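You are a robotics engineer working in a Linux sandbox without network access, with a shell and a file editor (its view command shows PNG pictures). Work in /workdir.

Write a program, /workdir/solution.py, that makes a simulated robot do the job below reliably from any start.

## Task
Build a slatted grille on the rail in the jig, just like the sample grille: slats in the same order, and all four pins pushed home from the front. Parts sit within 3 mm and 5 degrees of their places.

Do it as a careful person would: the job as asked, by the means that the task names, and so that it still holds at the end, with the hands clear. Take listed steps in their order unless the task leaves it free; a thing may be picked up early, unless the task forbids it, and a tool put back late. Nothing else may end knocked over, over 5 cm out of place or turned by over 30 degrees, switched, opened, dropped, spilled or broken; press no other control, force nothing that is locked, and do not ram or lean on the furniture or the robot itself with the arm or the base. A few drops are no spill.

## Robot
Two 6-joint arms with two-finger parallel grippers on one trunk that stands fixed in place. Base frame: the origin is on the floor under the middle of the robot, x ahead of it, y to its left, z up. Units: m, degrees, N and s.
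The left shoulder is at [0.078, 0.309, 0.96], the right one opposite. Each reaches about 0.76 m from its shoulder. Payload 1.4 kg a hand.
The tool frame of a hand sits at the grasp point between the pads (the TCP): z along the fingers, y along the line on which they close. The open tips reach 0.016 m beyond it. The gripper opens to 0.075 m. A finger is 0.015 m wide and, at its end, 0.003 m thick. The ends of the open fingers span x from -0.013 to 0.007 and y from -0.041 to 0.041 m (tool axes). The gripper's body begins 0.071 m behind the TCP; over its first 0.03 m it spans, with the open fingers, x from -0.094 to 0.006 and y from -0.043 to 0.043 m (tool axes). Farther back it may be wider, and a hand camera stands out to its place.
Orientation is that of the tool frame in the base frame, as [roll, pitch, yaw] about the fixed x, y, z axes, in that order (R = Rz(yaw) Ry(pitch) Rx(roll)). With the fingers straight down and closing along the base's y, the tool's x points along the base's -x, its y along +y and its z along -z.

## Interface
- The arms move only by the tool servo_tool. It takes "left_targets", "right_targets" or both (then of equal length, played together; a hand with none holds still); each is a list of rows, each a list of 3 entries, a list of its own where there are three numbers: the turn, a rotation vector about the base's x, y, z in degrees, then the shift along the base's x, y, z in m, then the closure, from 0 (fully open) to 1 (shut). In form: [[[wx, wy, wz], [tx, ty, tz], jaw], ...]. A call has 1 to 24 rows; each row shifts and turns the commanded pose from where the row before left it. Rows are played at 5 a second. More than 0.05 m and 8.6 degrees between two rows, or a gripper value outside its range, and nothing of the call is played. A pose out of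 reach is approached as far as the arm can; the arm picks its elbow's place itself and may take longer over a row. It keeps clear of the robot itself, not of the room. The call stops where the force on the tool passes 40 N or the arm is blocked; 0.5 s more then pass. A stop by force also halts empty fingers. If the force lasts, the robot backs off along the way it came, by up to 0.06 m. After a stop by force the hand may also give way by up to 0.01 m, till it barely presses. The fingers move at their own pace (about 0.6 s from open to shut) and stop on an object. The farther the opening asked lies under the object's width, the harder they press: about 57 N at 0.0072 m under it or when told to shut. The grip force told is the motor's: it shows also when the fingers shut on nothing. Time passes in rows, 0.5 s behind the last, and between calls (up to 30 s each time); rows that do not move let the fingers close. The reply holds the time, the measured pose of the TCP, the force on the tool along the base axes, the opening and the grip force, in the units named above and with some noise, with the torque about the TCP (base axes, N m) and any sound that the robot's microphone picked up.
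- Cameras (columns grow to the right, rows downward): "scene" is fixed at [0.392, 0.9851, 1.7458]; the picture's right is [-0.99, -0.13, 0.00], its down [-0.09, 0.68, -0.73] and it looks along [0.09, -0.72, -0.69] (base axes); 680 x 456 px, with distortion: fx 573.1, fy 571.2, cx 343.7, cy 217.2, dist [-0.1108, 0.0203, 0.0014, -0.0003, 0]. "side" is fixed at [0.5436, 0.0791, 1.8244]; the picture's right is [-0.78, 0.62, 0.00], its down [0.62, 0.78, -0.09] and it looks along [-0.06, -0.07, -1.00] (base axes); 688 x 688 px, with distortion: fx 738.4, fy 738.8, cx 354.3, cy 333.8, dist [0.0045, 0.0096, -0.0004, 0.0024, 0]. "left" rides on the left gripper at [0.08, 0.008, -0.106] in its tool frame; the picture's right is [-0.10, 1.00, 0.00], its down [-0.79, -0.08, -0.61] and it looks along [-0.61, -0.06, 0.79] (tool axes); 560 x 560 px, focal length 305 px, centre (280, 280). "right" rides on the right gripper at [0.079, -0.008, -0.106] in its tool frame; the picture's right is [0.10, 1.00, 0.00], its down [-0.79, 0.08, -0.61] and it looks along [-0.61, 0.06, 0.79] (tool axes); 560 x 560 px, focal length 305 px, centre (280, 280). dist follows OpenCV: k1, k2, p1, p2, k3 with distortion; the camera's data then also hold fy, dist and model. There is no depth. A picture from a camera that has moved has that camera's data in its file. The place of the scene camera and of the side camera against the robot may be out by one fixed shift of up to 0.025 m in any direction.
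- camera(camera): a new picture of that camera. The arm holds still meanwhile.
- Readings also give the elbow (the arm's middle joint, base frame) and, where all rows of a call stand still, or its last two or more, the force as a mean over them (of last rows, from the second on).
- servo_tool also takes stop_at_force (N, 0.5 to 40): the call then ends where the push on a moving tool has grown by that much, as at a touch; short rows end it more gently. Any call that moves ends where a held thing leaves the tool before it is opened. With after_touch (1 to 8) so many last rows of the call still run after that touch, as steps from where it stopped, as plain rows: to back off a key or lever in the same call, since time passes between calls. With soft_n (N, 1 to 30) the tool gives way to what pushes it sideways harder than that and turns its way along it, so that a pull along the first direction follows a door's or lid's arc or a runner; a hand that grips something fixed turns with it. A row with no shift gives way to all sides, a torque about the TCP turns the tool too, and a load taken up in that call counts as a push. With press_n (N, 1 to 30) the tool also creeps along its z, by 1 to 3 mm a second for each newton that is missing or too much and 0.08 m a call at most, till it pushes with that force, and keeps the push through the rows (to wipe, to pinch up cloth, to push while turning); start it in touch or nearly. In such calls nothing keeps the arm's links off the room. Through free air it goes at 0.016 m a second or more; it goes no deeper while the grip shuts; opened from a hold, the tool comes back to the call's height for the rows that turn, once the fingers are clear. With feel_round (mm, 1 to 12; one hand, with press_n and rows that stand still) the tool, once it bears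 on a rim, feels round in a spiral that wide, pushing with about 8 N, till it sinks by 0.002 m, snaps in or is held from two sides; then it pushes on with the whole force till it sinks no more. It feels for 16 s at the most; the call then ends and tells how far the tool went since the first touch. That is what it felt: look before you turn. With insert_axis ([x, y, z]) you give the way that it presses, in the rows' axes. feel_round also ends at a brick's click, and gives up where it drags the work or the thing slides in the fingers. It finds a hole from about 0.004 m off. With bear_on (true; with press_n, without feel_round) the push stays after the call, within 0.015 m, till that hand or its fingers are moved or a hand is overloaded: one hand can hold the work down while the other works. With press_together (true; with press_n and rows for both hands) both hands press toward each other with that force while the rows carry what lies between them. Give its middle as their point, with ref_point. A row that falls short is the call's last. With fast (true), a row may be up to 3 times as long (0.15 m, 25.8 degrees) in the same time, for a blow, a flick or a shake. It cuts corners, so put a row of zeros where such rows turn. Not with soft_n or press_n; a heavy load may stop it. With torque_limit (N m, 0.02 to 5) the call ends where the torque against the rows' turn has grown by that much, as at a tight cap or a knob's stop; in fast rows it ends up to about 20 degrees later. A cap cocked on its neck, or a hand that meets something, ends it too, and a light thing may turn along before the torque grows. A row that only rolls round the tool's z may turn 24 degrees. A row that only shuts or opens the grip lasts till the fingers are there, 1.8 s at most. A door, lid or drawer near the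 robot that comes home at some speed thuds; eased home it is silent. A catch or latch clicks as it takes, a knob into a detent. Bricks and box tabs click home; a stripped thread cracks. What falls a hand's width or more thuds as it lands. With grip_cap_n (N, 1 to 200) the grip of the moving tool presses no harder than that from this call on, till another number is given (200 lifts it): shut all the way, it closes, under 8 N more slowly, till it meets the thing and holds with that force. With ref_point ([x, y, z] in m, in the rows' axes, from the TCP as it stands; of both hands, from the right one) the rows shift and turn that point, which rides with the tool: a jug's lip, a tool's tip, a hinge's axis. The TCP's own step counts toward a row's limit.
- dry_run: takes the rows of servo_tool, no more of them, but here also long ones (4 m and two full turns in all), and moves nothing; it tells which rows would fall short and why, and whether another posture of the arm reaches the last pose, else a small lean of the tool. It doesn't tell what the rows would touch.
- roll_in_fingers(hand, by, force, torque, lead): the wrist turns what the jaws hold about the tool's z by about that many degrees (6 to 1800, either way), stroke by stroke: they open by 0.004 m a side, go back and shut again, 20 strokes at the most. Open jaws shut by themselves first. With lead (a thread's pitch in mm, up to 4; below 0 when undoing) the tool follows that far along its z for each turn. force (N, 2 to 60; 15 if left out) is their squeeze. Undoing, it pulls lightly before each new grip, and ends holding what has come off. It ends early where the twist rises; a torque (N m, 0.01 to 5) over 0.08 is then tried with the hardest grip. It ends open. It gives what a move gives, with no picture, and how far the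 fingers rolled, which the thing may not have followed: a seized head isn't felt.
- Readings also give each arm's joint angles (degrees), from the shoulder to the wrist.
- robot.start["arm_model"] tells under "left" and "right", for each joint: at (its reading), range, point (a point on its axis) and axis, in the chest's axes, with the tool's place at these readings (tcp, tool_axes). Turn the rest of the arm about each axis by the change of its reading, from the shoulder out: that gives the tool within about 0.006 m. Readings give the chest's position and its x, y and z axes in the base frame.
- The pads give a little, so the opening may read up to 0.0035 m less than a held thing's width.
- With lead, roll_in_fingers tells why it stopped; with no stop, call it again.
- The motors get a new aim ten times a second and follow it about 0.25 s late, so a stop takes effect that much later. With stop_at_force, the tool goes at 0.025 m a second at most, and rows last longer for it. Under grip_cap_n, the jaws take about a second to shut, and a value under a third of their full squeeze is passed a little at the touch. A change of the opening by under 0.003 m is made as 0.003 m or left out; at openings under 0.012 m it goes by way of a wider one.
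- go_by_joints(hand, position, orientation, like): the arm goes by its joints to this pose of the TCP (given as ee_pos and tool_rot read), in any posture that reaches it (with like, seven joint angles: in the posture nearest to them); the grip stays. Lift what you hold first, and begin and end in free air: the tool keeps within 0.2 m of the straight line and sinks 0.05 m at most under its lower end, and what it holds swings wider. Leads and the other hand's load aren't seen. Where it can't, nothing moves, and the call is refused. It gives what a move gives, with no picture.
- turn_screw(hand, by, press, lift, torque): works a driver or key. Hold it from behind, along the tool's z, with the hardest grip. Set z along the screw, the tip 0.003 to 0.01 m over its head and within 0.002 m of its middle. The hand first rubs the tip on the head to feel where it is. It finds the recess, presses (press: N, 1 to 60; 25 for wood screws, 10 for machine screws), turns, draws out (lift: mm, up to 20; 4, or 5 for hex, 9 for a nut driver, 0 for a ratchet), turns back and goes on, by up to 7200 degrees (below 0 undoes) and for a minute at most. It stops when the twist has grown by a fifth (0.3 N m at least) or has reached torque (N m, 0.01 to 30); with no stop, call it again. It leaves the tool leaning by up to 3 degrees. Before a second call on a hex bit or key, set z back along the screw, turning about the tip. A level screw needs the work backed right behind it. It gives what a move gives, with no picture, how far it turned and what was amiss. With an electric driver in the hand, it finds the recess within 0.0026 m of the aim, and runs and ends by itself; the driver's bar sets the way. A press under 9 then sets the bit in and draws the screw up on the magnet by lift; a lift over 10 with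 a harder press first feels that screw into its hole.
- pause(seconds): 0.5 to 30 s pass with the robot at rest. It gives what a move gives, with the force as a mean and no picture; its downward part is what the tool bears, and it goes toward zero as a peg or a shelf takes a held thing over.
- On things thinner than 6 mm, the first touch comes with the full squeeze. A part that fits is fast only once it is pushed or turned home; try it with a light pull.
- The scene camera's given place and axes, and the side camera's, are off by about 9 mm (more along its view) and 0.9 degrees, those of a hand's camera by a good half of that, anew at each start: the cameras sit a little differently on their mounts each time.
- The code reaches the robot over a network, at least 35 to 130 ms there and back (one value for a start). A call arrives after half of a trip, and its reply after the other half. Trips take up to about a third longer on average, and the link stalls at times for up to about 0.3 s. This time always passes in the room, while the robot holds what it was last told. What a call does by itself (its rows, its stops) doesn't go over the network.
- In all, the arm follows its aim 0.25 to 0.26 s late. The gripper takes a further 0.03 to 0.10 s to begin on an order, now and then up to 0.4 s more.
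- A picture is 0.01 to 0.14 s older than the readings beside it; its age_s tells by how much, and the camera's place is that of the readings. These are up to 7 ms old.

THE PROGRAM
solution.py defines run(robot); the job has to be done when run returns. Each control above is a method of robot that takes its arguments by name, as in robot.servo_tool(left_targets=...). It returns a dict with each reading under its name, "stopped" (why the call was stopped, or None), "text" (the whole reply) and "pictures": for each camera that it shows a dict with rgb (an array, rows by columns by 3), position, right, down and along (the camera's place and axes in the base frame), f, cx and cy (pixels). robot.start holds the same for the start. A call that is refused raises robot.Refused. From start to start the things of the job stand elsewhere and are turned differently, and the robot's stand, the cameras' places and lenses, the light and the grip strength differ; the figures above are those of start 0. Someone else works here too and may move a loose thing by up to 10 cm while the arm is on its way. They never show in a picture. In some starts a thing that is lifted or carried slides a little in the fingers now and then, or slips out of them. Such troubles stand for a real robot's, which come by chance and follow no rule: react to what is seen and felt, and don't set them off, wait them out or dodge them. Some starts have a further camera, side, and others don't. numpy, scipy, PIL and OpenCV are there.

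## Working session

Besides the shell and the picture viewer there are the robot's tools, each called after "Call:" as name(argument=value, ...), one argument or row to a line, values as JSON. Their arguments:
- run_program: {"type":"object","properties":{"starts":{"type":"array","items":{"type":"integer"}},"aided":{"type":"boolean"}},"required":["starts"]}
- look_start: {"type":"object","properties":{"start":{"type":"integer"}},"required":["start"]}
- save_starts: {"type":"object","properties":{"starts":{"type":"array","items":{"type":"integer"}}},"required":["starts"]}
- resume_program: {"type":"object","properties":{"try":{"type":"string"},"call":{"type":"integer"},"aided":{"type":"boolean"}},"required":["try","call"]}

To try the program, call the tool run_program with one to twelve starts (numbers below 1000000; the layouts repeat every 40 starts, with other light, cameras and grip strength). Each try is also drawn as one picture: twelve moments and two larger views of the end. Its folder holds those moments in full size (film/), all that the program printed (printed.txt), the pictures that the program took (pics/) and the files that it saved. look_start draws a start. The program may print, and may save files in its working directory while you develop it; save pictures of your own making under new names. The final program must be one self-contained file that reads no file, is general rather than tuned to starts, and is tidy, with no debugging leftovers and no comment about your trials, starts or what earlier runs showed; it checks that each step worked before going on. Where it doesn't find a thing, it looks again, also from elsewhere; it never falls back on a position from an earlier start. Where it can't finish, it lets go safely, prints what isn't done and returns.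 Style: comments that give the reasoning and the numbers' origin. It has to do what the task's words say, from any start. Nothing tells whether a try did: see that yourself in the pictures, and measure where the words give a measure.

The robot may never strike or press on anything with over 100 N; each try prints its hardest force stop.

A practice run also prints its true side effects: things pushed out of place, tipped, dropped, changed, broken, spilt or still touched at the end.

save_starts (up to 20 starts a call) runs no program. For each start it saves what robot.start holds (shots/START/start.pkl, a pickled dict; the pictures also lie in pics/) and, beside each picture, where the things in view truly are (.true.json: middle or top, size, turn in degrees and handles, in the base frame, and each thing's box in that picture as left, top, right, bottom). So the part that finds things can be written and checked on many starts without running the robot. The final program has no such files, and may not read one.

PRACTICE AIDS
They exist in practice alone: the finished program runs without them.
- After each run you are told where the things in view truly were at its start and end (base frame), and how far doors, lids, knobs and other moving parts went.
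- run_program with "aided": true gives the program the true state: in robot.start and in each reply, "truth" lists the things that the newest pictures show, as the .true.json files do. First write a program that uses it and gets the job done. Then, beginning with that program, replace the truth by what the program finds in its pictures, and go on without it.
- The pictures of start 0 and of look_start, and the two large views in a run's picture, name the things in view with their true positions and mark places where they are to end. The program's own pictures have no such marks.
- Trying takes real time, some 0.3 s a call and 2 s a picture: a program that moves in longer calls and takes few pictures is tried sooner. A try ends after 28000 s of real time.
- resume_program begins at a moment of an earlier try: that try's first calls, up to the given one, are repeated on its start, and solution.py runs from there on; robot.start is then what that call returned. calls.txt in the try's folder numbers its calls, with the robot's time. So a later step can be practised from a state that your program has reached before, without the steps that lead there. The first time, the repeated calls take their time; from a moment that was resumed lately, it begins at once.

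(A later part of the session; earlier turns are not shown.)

```bash
cd /workdir && sed 's/ F:.*//' runs/029_start68/out.txt | grep -v 'clear\|SURP' | cut -c1-140
```

```text
[41]  mv r 11 t=93 err [ 0.9 -0.2 -2.3] J [ 30  11  46 -47 -46   9] F [-0.7, 0.1, -1.0] w 6.5 0.1  
[42]  mv l 12 t=96 err [-1.1 -1.1  2.9] J [ -12 -101  140  -83  -10   48] F [0.7, -0.8, -0.7] w 5.7 0.0  
[43] A [ -2.1 -34.   41.3  49.2  -1.1  -1.5]
[43]  pic l cam [-2.1 -0.3 -0.5  0.1 -0.2  0.1]
[43]    dq [-0.2  0.   0.1  0.1 -0.   0. ]
[45] B [ -2.1 -33.9  41.3  49.2  -1.1  -1.5]
[45]  pic l cam [-2.1  0.1 -0.6  0.1 -0.2  0.1]
[45]    dq [-0.2  0.  -0.   0.1 -0.   0. ]
[46]  mv l 3 t=101 err [ 0.6 -0.9  1.1] J [-10 -50  87 -83   1  16] F [-10.1, 0.3, -1.0] w 5.7 0.1  
[47] A [ -2.1 -28.6  31.1  54.   -1.1  -1.9]
[47]  pic l cam [-1.9 -0.5 -1.5  0.2 -0.2  0.1]
[47]    dq [-0.2  0.1  0.1  0.2 -0.   0. ]
[49] B [ -2.1 -28.6  31.   54.1  -1.1  -1.9]
[49]  pic l cam [-1.9 -0.7 -1.5  0.2 -0.2  0.1]
[49]    dq [-0.2  0.1  0.1  0.2 -0.   0. ]
[50]  mv l 3 t=106 err [ 1.2 -0.3  1.8] J [ -3 -28  31 -48  -3  22] F [-10.6, 0.2, -1.5] w 5.7 0.0  
[51] A [ -2.  -25.4  24.5  57.4  -1.1  -1.9]
[51]  pic l cam [-2.1 -1.7 -2.8  0.5 -0.3  0.2]
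[51]    dq [-0.2  0.2  0.   0.5 -0.   0.1]
[53] B [ -2.  -25.4  24.4  57.5  -1.1  -1.9]
[53]  pic l cam [-2.1 -1.8 -2.9  0.5 -0.3  0.2]
[53]    dq [-0.2  0.2  0.   0.5 -0.   0.1]
[54]  mv l 3 t=111 err [-0.  -0.3 -1.6] J [ -4  31 -31  14   8 -13] F [-11.4, 0.2, -2.2] w 5.7 0.1  
[55] A [ -2.  -21.7  18.1  61.2  -1.   -2.2]
[55]  pic l cam [-2.6 -9.6 -6.4  1.9 -0.2  0.2]
[55]    dq [-0.3 -0.2  1.7  0.7  0.1  0. ]
[57] B [ -2.  -21.7  17.6  61.1  -1.   -2.2]
[57]  pic l cam [-2.  -4.2 -6.   1.4 -0.3  0.1]
[57]    dq [-0.2  0.2 -0.2  1.6 -0.   0.1]
[58]  mv l 4 t=117 err [-0.9  0.4 -6.5] J [   2  131 -122   66    8   -7] F [3.8, -0.2, 0.4] w 5.7 0.0  
[59] A [ -1.9 -20.9  17.3  75.8  -1.1  -2.1]
[59]  pic l cam [-2.  -7.3 -5.3  1.5 -0.1  0.3]
[59]    dq [-0.3  0.5  0.2  1.2  0.1 -0. ]
[61] B [ -1.9 -20.9  17.4  75.7  -1.1  -2.1]
[61]  pic l cam [-1.7 -6.9 -5.6  1.5 -0.1  0.3]
[61]    dq [-0.3  0.5  0.2  1.3  0.1 -0. ]
[62]  mv l 6 t=122 err [-2.6  2.6 -4.8] J [ 27  -9  77  13 -17  -9] F [-12.1, 0.2, -0.9] w 5.7 0.0  
[63] A [ -1.8 -22.1  18.8  45.1  -1.3  -2.1]
[63]  pic l cam [-2.2 -0.8 -5.3  1.  -0.1  0.1]
[63]    dq [-0.2 -0.5  0.6  1.   0.2 -0.1]
[65] B [ -1.8 -22.2  18.9  45.   -1.3  -2.1]
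[65]  pic l cam [-2.  -1.1 -5.3  1.  -0.1  0.1]
[65]    dq [-0.2 -0.5  0.6  1.   0.2 -0.1]
[66]  mv l 6 t=128 err [ 0.1  2.  -0.6] J [  14   61 -118   81   14   21] F [-15.8, -0.3, -5.3] w 5.7 0.0  
[67] A [ -1.9 -34.8  17.   61.5  -1.   -1.8]
[67]  pic l cam [ 0.4 -1.3 -3.9  0.7  0.   0.1]
[67]    dq [ 0.   0.  -0.3  1.1  0.1  0. ]
[69] B [ -1.9 -34.8  17.   61.5  -1.   -1.8]
[69]  pic l cam [ 0.4 -1.8 -3.9  0.7  0.   0.1]
[69]    dq [ 0.   0.  -0.3  1.1  0.1  0. ]
[70]  mv l 4 t=133 err [ 0.1  0.  -2. ] J [ 10 -23  92 -65 -33  -4] F [11.6, -0.7, 2.6] w 5.7 0.0  
[71] A [ -1.9 -35.4  19.4  74.1  -1.4  -2.1]
[71]  pic l cam [-0.  -4.1 -2.6  0.7 -0.1  0.1]
[71]    dq [-0.   0.1  0.2  0.6 -0.   0.2]
[73] B [ -1.9 -35.5  19.5  74.1  -1.4  -2.1]
[73]  pic l cam [-0.1 -3.9 -2.5  0.7 -0.1  0.1]
[73]    dq [-0.   0.1  0.2  0.6 -0.   0.1]
[74]  mv l 6 t=139 err [ 1.5 -0.3  7.6] J [  -1 -128  111  -69    2  -25] F [-13.2, 0.9, 0.1] w 5.7 0.0  
[75] A [ -2.  -19.8  19.6  60.4  -1.1  -2.3]
[75]  pic l cam [-0.4 -4.5 -5.4  1.3 -0.   0.2]
[75]    dq [-0.1  0.3 -0.   1.3  0.1  0. ]
[77] B [ -2.  -19.8  19.4  60.3  -1.1  -2.3]
[77]  pic l cam [-0.5 -3.8 -5.6  1.3 -0.   0.1]
[77]    dq [-0.1  0.2 -0.2  1.5  0.1  0. ]
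[77] real 109 cpu 8 MB 297 began 00:05
```

```bash
cd /workdir && wc -l src/*.py && ls runs | tail -20
```

```text
    15 src/00_head.py
   101 src/10_geom.py
    97 src/20_shape.py
   111 src/25_parts.py
   245 src/30_arm.py
   206 src/40_vision.py
   223 src/50_belief.py
   159 src/55_find.py
   108 src/60_space.py
   314 src/70_cell.py
   175 src/75_survey.py
   425 src/80_grasp.py
   347 src/85_build.py
  2526 total
017_start17
018_start17
019_start17
020_start17
021_start17
022_start17
023_start17
024_start17
025_start17
026_start17
027_start40
027_start42
027_start57
028_start41
028_start45
028_start62
028_start68
028_start80
028_start97
029_start68
```

```bash
cd /workdir && cat src/00_head.py src/10_geom.py src/20_shape.py src/25_parts.py src/30_arm.py
```

```text
"""Builds the slatted grille on the rail in the jig."""
import copy
import functools
import itertools
import math

import cv2
import numpy as np
from scipy.spatial import ConvexHull
from scipy.spatial.transform import Rotation

MM = 0.001
DEG = np.pi / 180
X, Y, Z = np.eye(3)
BENCH = 0.74  # height of the bench top; the arms' calibration takes up a centimetre or two


# ----------------------------------------------------------------------------
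# Poses: 4 x 4 matrices. A twist is (shift, rotation vector) in the pose's own axes.
# ----------------------------------------------------------------------------

def norm(v):
    return float(np.sqrt(np.dot(v, v)))


def unit(v):
    v = np.asarray(v, float)
    return v / np.maximum(np.linalg.norm(v, axis=-1, keepdims=True), 1e-12)


def skew(v):
    return np.array([[0, -v[2], v[1]], [v[2], 0, -v[0]], [-v[1], v[0], 0]])


def rot(vector):
    return cv2.Rodrigues(np.array(vector, float))[0]


def rotvec(matrix):
    sine = np.array([matrix[2, 1] - matrix[1, 2], matrix[0, 2] - matrix[2, 0],
                     matrix[1, 0] - matrix[0, 1]]) / 2
    if np.trace(matrix) > 2.999:  # OpenCV rounds very small turns to zero
        return sine
    return cv2.Rodrigues(np.ascontiguousarray(matrix))[0].ravel()


def pose(position=(0, 0, 0), rotation=None):
    T = np.eye(4)
    T[:3, 3] = position
    if rotation is not None:
        T[:3, :3] = rotation
    return T


def poses(positions, vectors):
    """Many poses at once, from positions and rotation vectors."""
    positions, vectors = np.broadcast_arrays(positions, vectors)
    T = np.tile(np.eye(4), (len(positions), 1, 1))
    T[:, :3, 3], T[:, :3, :3] = positions, Rotation.from_rotvec(np.array(vectors)).as_matrix()
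    return T


def spin(axis, degrees):
    return pose(rotation=rot(axis * degrees * DEG))


def from_axes(position, axes):
    """A pose from three axes that were rounded for printing."""
    return pose(position, Rotation.from_matrix(np.transpose(axes)).as_matrix())


def inv(T):
    return pose(-T[:3, 3] @ T[:3, :3], T[:3, :3].T)


def at(T, points):
    """Points given in the frame T, in the frame that T is given in."""
    return np.asarray(points, float) @ T[:3, :3].T + T[:3, 3]


def nudged(T, twist):
    return T @ pose(twist[:3], rot(twist[3:]))


def twist_between(A, B):
    D = inv(A) @ B
    return np.r_[D[:3, 3], rotvec(D[:3, :3])]


def apart(A, B):
    """The distance between two poses; a turn counts by how far it moves a point 0.1 m away."""
    return norm(twist_between(A, B) * (1, 1, 1, 0.1, 0.1, 0.1))


def between(A, B, shares):
    """Poses on the straight way from A to B."""
    steps = np.outer(shares, twist_between(A, B))
    return A @ poses(steps[:, :3], steps[:, 3:])


def adjoint(T):
    """Takes a twist in the axes of T to the frame that T is given in."""
    A = np.zeros((6, 6))
    A[:3, :3] = A[3:, 3:] = T[:3, :3]
    A[:3, 3:] = skew(T[:3, 3]) @ T[:3, :3]
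    return A


def shifted(T, shift):
    return pose(shift) @ T


def turned(T, vector, about=None):
    """T turned by a rotation vector (outer axes) about a point, by default its own origin."""
    about = T[:3, 3] if about is None else np.asarray(about, float)
    return pose(about, rot(vector)) @ pose(-about) @ T


# ----------------------------------------------------------------------------
# Shapes: convex solids, which hide and collide, and the edges that a camera sees
# ----------------------------------------------------------------------------

ANY, BEECH, PINE, WHITE, WALNUT, BLUE, HOLE, ROBOT = range(8)


class Solid:
    """A convex solid: its corners, its face planes, and probes along its edges."""

    SPACING = 4 * MM  # less than the thinnest part, so that nothing slips between two probes

    def __init__(self, corners, material):
        self.corners, self.material = corners, material
        self.planes = np.unique(ConvexHull(corners).equations.round(7), axis=0)
        on = np.abs(corners @ self.planes[:, :3].T + self.planes[:, 3]) < 1e-6
        self.probes = np.vstack([
            np.linspace(corners[i], corners[j], int(norm(corners[i] - corners[j]) / self.SPACING) + 2)
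            for i, j in itertools.combinations(range(len(corners)), 2) if (on[i] & on[j]).sum() > 1])

    def distance(self, points, T):
        """The least distance (erring low, negative inside) of points in the frame T."""
        planes = self.planes @ T
        return (planes[:, :3] @ points.T + planes[:, 3:]).max(0).min()


class Shape:
    """Built in millimetres, kept in metres."""

    STEP = 1.5 * MM  # edge samples: about 3 px apart at a hand camera's working distance

    def __init__(self):
        self.solids, self.screws = [], []
        self.lines = []  # (start, end, two face normals, rounding, material, inner material)

    def hull(self, corners, material):
        self.solids.append(Solid(np.array(list(corners), float) * MM, material))
        return self

    def line(self, a, b, n1, n2, material, rounding=0.0, inner=-1):
        self.lines.append(np.r_[np.multiply(a, MM), np.multiply(b, MM), n1, n2, rounding * MM,
                                material, inner])

    def prism(self, outline, z, material, rounding):
        """An anticlockwise outline in x and y, drawn out along z."""
        low, high = (np.c_[outline, np.full(len(outline), h)] for h in z)
        side = unit(np.cross(np.roll(low, -1, 0) - low, Z))
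        for i in range(len(low)):
            j = (i + 1) % len(low)
            self.line(low[i], low[j], side[i], -Z, material, rounding)
            self.line(high[i], high[j], side[i], Z, material, rounding)
            self.line(low[i], high[i], side[i], side[i - 1], material, rounding * (len(low) == 4))
        return self.hull(np.r_[low, high], material)

    def box(self, x, y, z, material, rounding=0.0):
        (x0, x1), (y0, y1), z = (sorted(v) if np.ndim(v) else (-v, v) for v in (x, y, z))
        return self.prism([(x0, y0), (x1, y0), (x1, y1), (x0, y1)], z, material, rounding)

    def bulk(self, x, y, z, material):
        """A box whose edges are not looked for."""
        return self.hull(itertools.product(*(v if np.ndim(v) else (-v, v) for v in (x, y, z))), material)

    def rod(self, radius, z, material, rounding=0.0):
        return self.prism(ring(radius, 16), z, material, rounding)

    def patch(self, centre, u, v, outline, material, inner):
        """A hole or screw head in the face whose normal is u x v."""
        points = np.asarray(centre, float) + np.asarray(outline) @ np.array([u, v])
        face = np.cross(u, v)
        for a, b in zip(points, np.roll(points, -1, 0)):
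            self.line(a, b, face, unit(np.cross(face, b - a)), material, 0, inner)
        return self

    def done(self):
        self.lines = np.array(self.lines).reshape(-1, 15)
        length = np.linalg.norm(self.lines[:, 3:6] - self.lines[:, :3], axis=1)
        count = np.maximum(1, (length / self.STEP).astype(int))
        self.line_of = np.repeat(np.arange(len(count)), count)
        self.rank = np.arange(count.sum()) - np.repeat(np.cumsum(count) - count, count)
        self.part = (self.rank + 0.5) / count[self.line_of]
        self.rank -= count[self.line_of] // 2
        ends = self.lines[self.line_of]
        self.points = ends[:, :3] + self.part[:, None] * (ends[:, 3:6] - ends[:, :3])
        self.corners = np.vstack([solid.corners for solid in self.solids])
        return self


def ring(radius, sides):
    """A polygon whose sides' middles lie on the circle."""
    angle = np.arange(sides) * 2 * np.pi / sides
    return radius / np.cos(np.pi / sides) * np.c_[np.cos(angle), np.sin(angle)]


def oblong(u, v):
    return np.array([(-u, -v), (u, -v), (u, v), (-u, v)])


# ----------------------------------------------------------------------------
# The things of the job. Sizes (mm) were measured by fitting these shapes to pictures.
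# Fixtures have their origin on the bench, x away from the robot. Slats, stiles and
# the rail have theirs in the middle: x through the grille, y along them.
# ----------------------------------------------------------------------------

RAIL_TOP = 80     # top of the bottom rail over the bench, in the jig and in the sample
SHOULDER = 89.5   # half a stile's length without its tenons
TENON = 22        # a tenon's length
JOINT_Y = 89      # mortises and pin holes, from a rail's middle
HOLE_DEPTH = 11   # pin holes, from a rail's mortised face
STILE_Y = 87      # a stile's middle, from the grille's
SLAT_WIDTH = {BEECH: 20, WHITE: 13, WALNUT: 13}
SLAT_COUNT = {BEECH: 5, WHITE: 4, WALNUT: 2}
SLOTS = range(-95, 96, 38)            # a rack's slots along its x, their floor 8 mm up
SOCKETS = (-67.5, -22.5, 22.5, 67.5)  # the pin block's holes along its y


def add_rail(shape, back, face):
    """A rail between the heights of its plain back and its mortised face."""
    out = np.sign(face - back)
    shape.box(9, 100, (back, face), BEECH, 0.1)
    for end in (JOINT_Y, -JOINT_Y):
        shape.patch((0, end, face), X, out * Y, oblong(4.15, 7.1), BEECH, HOLE)
        for side in (1, -1):
            shape.patch((9 * side, end, face - out * HOLE_DEPTH), side * Y, Z, ring(2.9, 10), BEECH, HOLE)
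    return shape


def add_screws(shape, places):
    for place in places:
        shape.patch(place, X, Y, ring(3.5, 8), PINE, BLUE).screws.append(np.multiply(place, MM))
    return shape


def jig_shape():
    shape = add_rail(Shape(), 40, RAIL_TOP).box(40, 125, (0, 40), PINE, 0.8)
    for side in (1, -1):
        shape.box(14, (side * 100.5, side * 122), (40, 140), PINE, 0.8)
        shape.box((side * 9.5, side * 30), 70, (40, 68), PINE, 0.8)
    return add_screws(shape, itertools.product((28, -28), (112, -112), [40])).done()


def rack_shape(veiled):
    """Until the parts are surveyed, a veil over each seat hides what a part there would hide."""
    shape = Shape().box(112, 60, (0, 8), PINE, 0.8)
    walls = [-112] + [slot + half for slot in SLOTS for half in (-3.5, 3.5)] + [112]
    for ridge in zip(walls[::2], walls[1::2]):
        shape.box(ridge, 60, (8, 12), PINE, 0.8)
    for slot in SLOTS if veiled else ():
        shape.bulk((slot - 2, slot + 2), 81, (12, 26), ROBOT)
    return add_screws(shape, [(-106, 54, 12), (106, -54, 12)]).done()


def block_shape():
    return add_screws(Shape().box(18, 90, (0, 16), PINE, 0.8), [(-12, 84, 16), (12, -84, 16)]).done()


def sample_shape():
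    low, high = RAIL_TOP, RAIL_TOP + 2 * SHOULDER
    shape = Shape().box(39.5, 110, (0, 39.5), PINE, 0.8).bulk(3, 80, (low, high), ANY)
    shape.box(9, 100, (40, low), BEECH).box(9, 100, (high, high + 32), BEECH)
    return shape.box(9, (74, 100), (low, high), BEECH).box(9, (-74, -100), (low, high), BEECH).done()


def stile_shape():
    """The groove is on the side of +z."""
    shape = Shape().box(9, SHOULDER, (-13, 5), BEECH, 0.1)
    for end in (1, -1):
        shape.box((end * 3.9, end * 9), SHOULDER, (5, 13), BEECH, 0.1)
        shape.box(3.85, (end * SHOULDER, end * (SHOULDER + TENON)), (-9, 5), PINE, 0.8)
        for side in (1, -1):
            shape.patch((3.85 * side, end * (SHOULDER + HOLE_DEPTH), STILE_Y - JOINT_Y), side * Y, Z,
                        ring(3.3, 10), PINE, HOLE)
    return shape.done()


def pin_shape():
    """The origin is under the head, and the shaft points along -z."""
    return Shape().rod(6.5, (0, 9), WALNUT, 1.5).rod(3, (-17, 0), WALNUT).done()


class Kind:
    """A sort of thing: its shape, the turns that leave it the same, the ways it can lie, and
    a rough shape by which to spot it."""

    def __init__(self, name, shape, same, rests, rough=None):
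        self.name, self.shape, self.same = name, shape, np.array(same)
        self.rests = [shifted(T, -Z * at(T, shape.corners)[:, 2].min()) for T in rests]
        self.rough = rough.done() if rough else shape
        self.half = self.rough.corners.max(0)


UPRIGHT, FLAT, UPSIDE_DOWN = spin(Y, 0), spin(Y, 90), spin(Y, 180)
END_FOR_END = [UPRIGHT, spin(Z, 180)]
JIG = Kind("jig", jig_shape(), END_FOR_END, [UPRIGHT],
           Shape().box(9, 100, (64, RAIL_TOP), BEECH).box(40, 125, (0, 40), PINE))
RACK = Kind("rack", rack_shape(veiled=True), END_FOR_END, [UPRIGHT], Shape().box(112, 60, (0, 12), PINE))
BARE_RACK = rack_shape(veiled=False)
BLOCK = Kind("pin block", block_shape(), END_FOR_END, [UPRIGHT])
SAMPLE = Kind("sample grille", sample_shape(), END_FOR_END, [UPRIGHT],
              Shape().box(39.5, 110, (0, 40), PINE).box(9, 100, (40, 291), BEECH))
STILE = Kind("stile", stile_shape(), END_FOR_END, [FLAT, UPRIGHT], Shape().box(9, SHOULDER, 13, BEECH))
RAIL = Kind("top rail", add_rail(Shape(), 16, -16).done(), END_FOR_END, [UPRIGHT, FLAT])
# A fallen pin leans on its head's rim and its tip: 3.5 mm down over 17 mm is 11 degrees.
PIN = Kind("pin", pin_shape(), [spin(Z, a) for a in range(0, 360, 15)], [spin(Y, 79), UPSIDE_DOWN])
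SLATS = {material: Kind(name + " slat", Shape().box(3, 81, SLAT_WIDTH[material] / 2, material, 0.85).done(),
                        END_FOR_END + [spin(X, 180), UPSIDE_DOWN], [FLAT, UPRIGHT])
         for material, name in ((BEECH, "beech"), (WHITE, "white"), (WALNUT, "walnut"))}


# ----------------------------------------------------------------------------
# The arms: their shapes, their kinematics, and how they differ from their readings
# ----------------------------------------------------------------------------

TIP = np.array([(6.5, 0, 14.1), (-5.5, 0, 14.1)]) * MM  # the corners of a fingertip


def finger_shape(side):
    """A finger in the tool frame of the shut hand: a wedge with its flat back to the camera.
    The outline of that back, (y, z) below, was measured in the pictures of both hands."""
    outline = [(1.4, 14.1), (6.1, -14.3), (21.4, -50.8), (23.1, -62)]
    far = [-5.5, -31.5, -82, -97]
    shape = Shape()
    for (y0, z0), (y1, z1), x0, x1 in zip(outline, outline[1:], far, far[1:]):
        shape.hull([(x, side * w, z) for y, z, back in ((y0, z0, x0), (y1, z1, x1))
                    for x in (6.5, back) for w in (0, y)], ROBOT)
        if z1 > -60:
            shape.line((6.5, side * y0, z0), (6.5, side * y1, z1), X, side * Y, ROBOT)
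    return shape.bulk((7, -96), (-side * 38, side * 24), (-62, -76), ROBOT).done()


def palm_shape():
    """The gripper's plate and motors, and the camera on its rod, in the tool frame."""
    shape = Shape().bulk((7, -96), 48, (-69, -98), ROBOT)
    return shape.hull([(x - 44, y, z) for x, y in ring(33, 8) for z in (-98, -200)], ROBOT).done()


FINGERS = {side: finger_shape(side) for side in (1, -1)}
PALM = palm_shape()
LENS = Shape().bulk((64, 106), 26, (-94, -138), ROBOT).bulk((-20, 70), 14, (-106, -126), ROBOT).done()
WRIST = Shape().bulk((-35, 40), 44, 38, ROBOT).bulk((10, 108), 35, (25, 85), ROBOT).done()
FOREARM, UPPER_ARM = (Shape().hull([(x, y, z) for y, z in ring(46, 8) for x in (start, 285)], ROBOT).done()
                      for start in (-45, 30))
FULL_OPENING = 75 * MM


def chain(root, lengths, q):
    """The six link frames. Each link runs along its x; all angles zero is stretched out ahead.
    The joints turn about z (shoulder), three times y, z (wrist) and x (roll)."""
    frames, T = [], root
    for axis, length, angle in zip("zyyyzx", (0, *lengths, 0), q):
        c, s = math.cos(angle), math.sin(angle)
        if axis == "y":
            step = [[c, 0, s, length], [0, 1, 0, 0], [-s, 0, c, 0], [0, 0, 0, 1]]
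        elif axis == "z":
            step = [[c, -s, 0, length], [s, c, 0, 0], [0, 0, 1, 0], [0, 0, 0, 1]]
        else:
            step = [[1, 0, 0, length], [0, c, -s, 0], [0, s, c, 0], [0, 0, 0, 1]]
        T = T @ np.array(step)
        frames.append(T)
    return frames


def unchain(root, lengths, last):
    """The angles that put the last link at the given pose(s). Within the joints' ranges there
    is one answer; out of reach, the elbow comes out straight."""
    T = inv(root) @ last
    x, y, z = np.moveaxis(T[..., :3, 3], -1, 0)
    swing = np.arctan2(y, x)
    c, s = np.cos(swing)[..., None], np.sin(swing)[..., None]
    ahead, aside = c * T[..., 0, :3] + s * T[..., 1, :3], c * T[..., 1, :3] - s * T[..., 0, :3]
    pitch = np.arctan2(-T[..., 2, 0], ahead[..., 0])
    offset, upper, fore, wrist = lengths
    out, down = np.hypot(x, y) - offset - wrist * np.cos(pitch), -z - wrist * np.sin(pitch)
    elbow = np.arccos(np.clip((out ** 2 + down ** 2 - upper ** 2 - fore ** 2) / (2 * upper * fore), -1, 1))
    lift = np.arctan2(down, out) - np.arctan2(fore * np.sin(elbow), upper + fore * np.cos(elbow))
    return np.stack([swing, lift, elbow, pitch - lift - elbow, np.arcsin(np.clip(aside[..., 0], -1, 1)),
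                     np.arctan2(-aside[..., 2], aside[..., 1])], -1)


class Arm:
    """Joint angles q are always those of the readings; poses are the true ones unless they are
    called read. The difference is a table of errors, which the pictures keep improving."""

    OFFSET, SAG, FLOP, WANDER, PLAY, ROOT, MOUNT, JITTER = range(8)
    # What to expect of each row before the first picture, from calibrations of these arms.
    SPREAD = np.array([
        np.array([.5, .8, .8, 2.5, 2.5, 2.5]) * DEG,      # each joint's zero
        np.array([0, .015, .015, .1, .25, .3]) * DEG,     # its give per N m of gravity
        np.array([0, 0, 0, .05, .06, .06]) * DEG,         # its backlash, as gravity takes that up
        np.array([.03, .03, .03, .05, .05, .05]) * DEG,   # what is left, changing with the posture
        np.array([.13, .02, .02, .05, .05, .06]) * DEG,   # loose backlash, changing with any move
        np.r_[[6 * MM] * 3, [0.4 * DEG] * 3],             # where the arm is bolted on
        np.r_[4 * MM, 4 * MM, 7 * MM, [0.45 * DEG] * 3],  # the camera on its mount
        np.array([.25, .25, .25, 0, 0, .3]) * MM])        # each picture's own shift; last, the opening
    USUAL = np.zeros_like(SPREAD)
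    USUAL[[SAG, FLOP, ROOT]] = np.array([[0, .042, .03, .38, .55, .2], [0, 0, 0, .13, .1, .08],
                                         [0, 0, 0, 0, -0.9, 0]]) * DEG
    SURPRISE = np.array([.4, .4, .4, .8, .8, .8]) * DEG  # what is left at the worst
    EASY = np.array([0, -50, 80, 20, 0, 0]) * DEG       # the middle of the working postures
    STIFFNESS = np.array([80, 80, 80, 10, 10, 10])      # N m per radian, from the force readings
    LEVERS = np.array([0.6, 0.6, 0.45, 0.25, 0.2, 0.13])  # most that the hand moves per radian, m

    def __init__(self, name, start, belief):
        self.name, self.side = name, 1 if name == "left" else -1
        model = start["arm_model"][name]
        used = np.any(model["axis"], axis=1)
        axes, points = np.array(model["axis"])[used], np.add(model["point"], start["chest position"])[used]
        tool = from_axes(np.add(model["tcp"], start["chest position"]), model["tool_axes"])
        wrist = points[4] + axes[4] * np.dot(points[5] - points[4], axes[4])
        self.root = pose([*points[0, :2], points[1, 2]])
        self.lengths = np.linalg.norm(np.diff([self.root[:3, 3], *points[1:4], wrist], axis=0), axis=1)
        self.flange = spin(Y, 90) @ pose(-at(inv(tool), wrist))
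        self.q = self.angles(tool)
        signs = np.sign(np.sum(self.axes(chain(self.root, self.lengths, self.q)) * axes, 1))
        travel = (np.array(model["range"]) - np.array(model["at"])[:, None])[used] * DEG
        self.low, self.high = np.sort(self.q[:, None] + signs[:, None] * travel).T
        self.low[2] = 0  # the elbow is never bent backward
        self.parked = np.array([self.side * 15, -115, 95, 75, 0, 0]) * DEG  # drawn back, high and aside
        self.command = self.read_pose(start)
        self.mount = inv(self.command) @ camera_pose(start["pictures"][name])
        self.width = self.opening = start[name + "_gripper_width"]
        self.held = None
        # How far the joints settle from their commands here, and how far those lie beyond, to push.
        self.droop = self.lean = np.zeros(6)
        self.belief = belief
        self.index = belief.add(self, self.SPREAD.size).reshape(self.SPREAD.shape)
        self.forget()

    def forget(self):
        self.state, self.sighted = self.USUAL.copy(), False
        self.belief.loosen(self.index.ravel(), np.diag(self.SPREAD.ravel() ** 2), keep=0)

    def read_pose(self, reply):
        turn = Rotation.from_euler("xyz", reply[self.name + "_tool_rot"], degrees=True)
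        return pose(reply[self.name + "_ee_pos"], turn.as_matrix())

    def angles(self, read):
        return unchain(self.root, self.lengths, read @ inv(self.flange))

    def as_read(self, q):
        return chain(self.root, self.lengths, q)[-1] @ self.flange

    @staticmethod
    def axes(frames):
        return np.array([T[:3, column] for T, column in zip(frames, (2, 1, 1, 1, 2, 0))])

    def factors(self, q):
        """What each row of joint errors is multiplied by. The gravity torques are those of
        links of 1.2 and 1 kg and a wrist and hand of 1.5 kg; only their proportions matter."""
        _, lift, elbow, bend, yaw, roll = np.moveaxis(q, -1, 0)
        pitch = lift + elbow + bend
        factors = np.ones(q.shape[:-1] + (5, 6))
        torque = factors[..., self.SAG, :]
        torque[..., 5] = 0.06 * (np.cos(pitch) * np.sin(roll) - np.sin(pitch) * np.sin(yaw) * np.cos(roll))
        torque[..., 4] = -0.5 * np.sin(pitch) * np.sin(yaw)
        torque[..., 3] = np.cos(pitch) * (1.07 + 0.5 * np.cos(yaw)) + 0.23 * np.sin(pitch)
        torque[..., 2] = torque[..., 3] + 5.1 * np.cos(lift + elbow)
        torque[..., 1] = torque[..., 2] + 8.2 * np.cos(lift)
        factors[..., self.FLOP, :] = np.tanh(torque / 0.1)
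        return factors

    def error(self, q):
        return np.sum(self.factors(q) * self.state[:5], -2)

    def build(self):
        return nudged(self.root, self.state[self.ROOT]), self.lengths

    def frames(self, q):
        return chain(*self.build(), q + self.error(q))

    def place(self, q=None):
        """The tool's true pose."""
        return self.frames(self.q if q is None else q)[-1] @ self.flange

    def aim(self):
        """The true pose that the tool was last sent to."""
        return self.place(self.angles(self.command) + self.droop - self.lean)

    def leaning(self, point, force):
        """How far the commands must lie beyond the joints for a force at a point."""
        frames = self.frames(self.q)
        levers = point - np.array(frames)[:, :3, 3]
        return np.sum(self.axes(frames) * np.cross(levers, force), 1) / self.STIFFNESS

    def solve(self, tool):
        """The angles for true pose(s) of the tool; see room() for whether they can be reached."""
        q = true = unchain(*self.build(), tool @ inv(self.flange))
        for _ in range(3):
            q = true - self.error(q)
        return q

    def room(self, q):
        """The least angle left to a joint's end, by the readings or in truth."""
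        true = q + self.error(q)
        return np.minimum(np.minimum(q, true) - self.low, self.high - np.maximum(q, true)).min(-1)

    def lens(self):
        """The camera's true pose in the tool frame."""
        return nudged(self.mount, self.state[self.MOUNT]) @ pose(self.state[self.JITTER, :3])

    def derivative(self, size):
        """The tool's twist by each unknown of the belief."""
        frames = self.frames(self.q)
        back = inv(frames[-1] @ self.flange)
        frames = [back @ T for T in frames]
        axes = self.axes(frames)
        joints = np.c_[np.cross([T[:3, 3] for T in frames], axes), axes].T
        own = np.zeros((6,) + self.state.shape)
        own[:, :5] = joints[:, None] * self.factors(self.q)
        own[:, self.ROOT] = adjoint(back @ self.build()[0])
        full = np.zeros((6, size))
        full[:, self.index] = own
        return full

    corrected = staticmethod(np.add)

    def take(self, reply):
        self.moved_to(self.read_pose(reply))
        self.width, self.force = reply[self.name + "_gripper_width"], np.array(reply[self.name + "_wrist_force"])

    def moved_to(self, read):
        """Takes a new reading. What the error table doesn't model fades with the way gone."""
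        q = self.angles(read)
        way = np.abs(q - self.q).max() / DEG
        for row, keep in ((self.WANDER, np.exp(-way / 40)), (self.PLAY, np.exp(-way)), (self.JITTER, 0)):
            self.state[row] *= keep
            self.belief.loosen(self.index[row], np.diag((1 - keep ** 2) * self.SPREAD[row] ** 2), keep)
        self.q = q

    def shapes(self, q, width):
        """From the fingers back to the upper arm."""
        frames = self.frames(q)
        return hand_shapes(frames[-1] @ self.flange, width) \
            + [(WRIST, frames[3]), (FOREARM, frames[2]), (UPPER_ARM, frames[1])]

    def clearance(self, space, q, enough, width=None):
        """The arm's least gap to a space and to its own upper arm. Without a width for the
        fingers, the hand is taken as it is, with what it holds."""
        *shapes, (_, upper) = self.shapes(q, self.width if width is None else width)
        tool = shapes[2][1]
        if width is None and self.held:
            shapes.append((self.held.shape, tool @ self.held.state))
        return space.clearance(shapes, min(enough, UPPER_ARM.solids[0].distance(LENS.corners, inv(upper) @ tool)))


def hand_shapes(tool, width):
    return [(FINGERS[side], tool @ pose(Y * side * width / 2)) for side in (1, -1)] \
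        + [(PALM, tool), (LENS, tool)]


def camera_pose(data):
    return from_axes(data["position"], [data["right"], data["down"], data["along"]])
```

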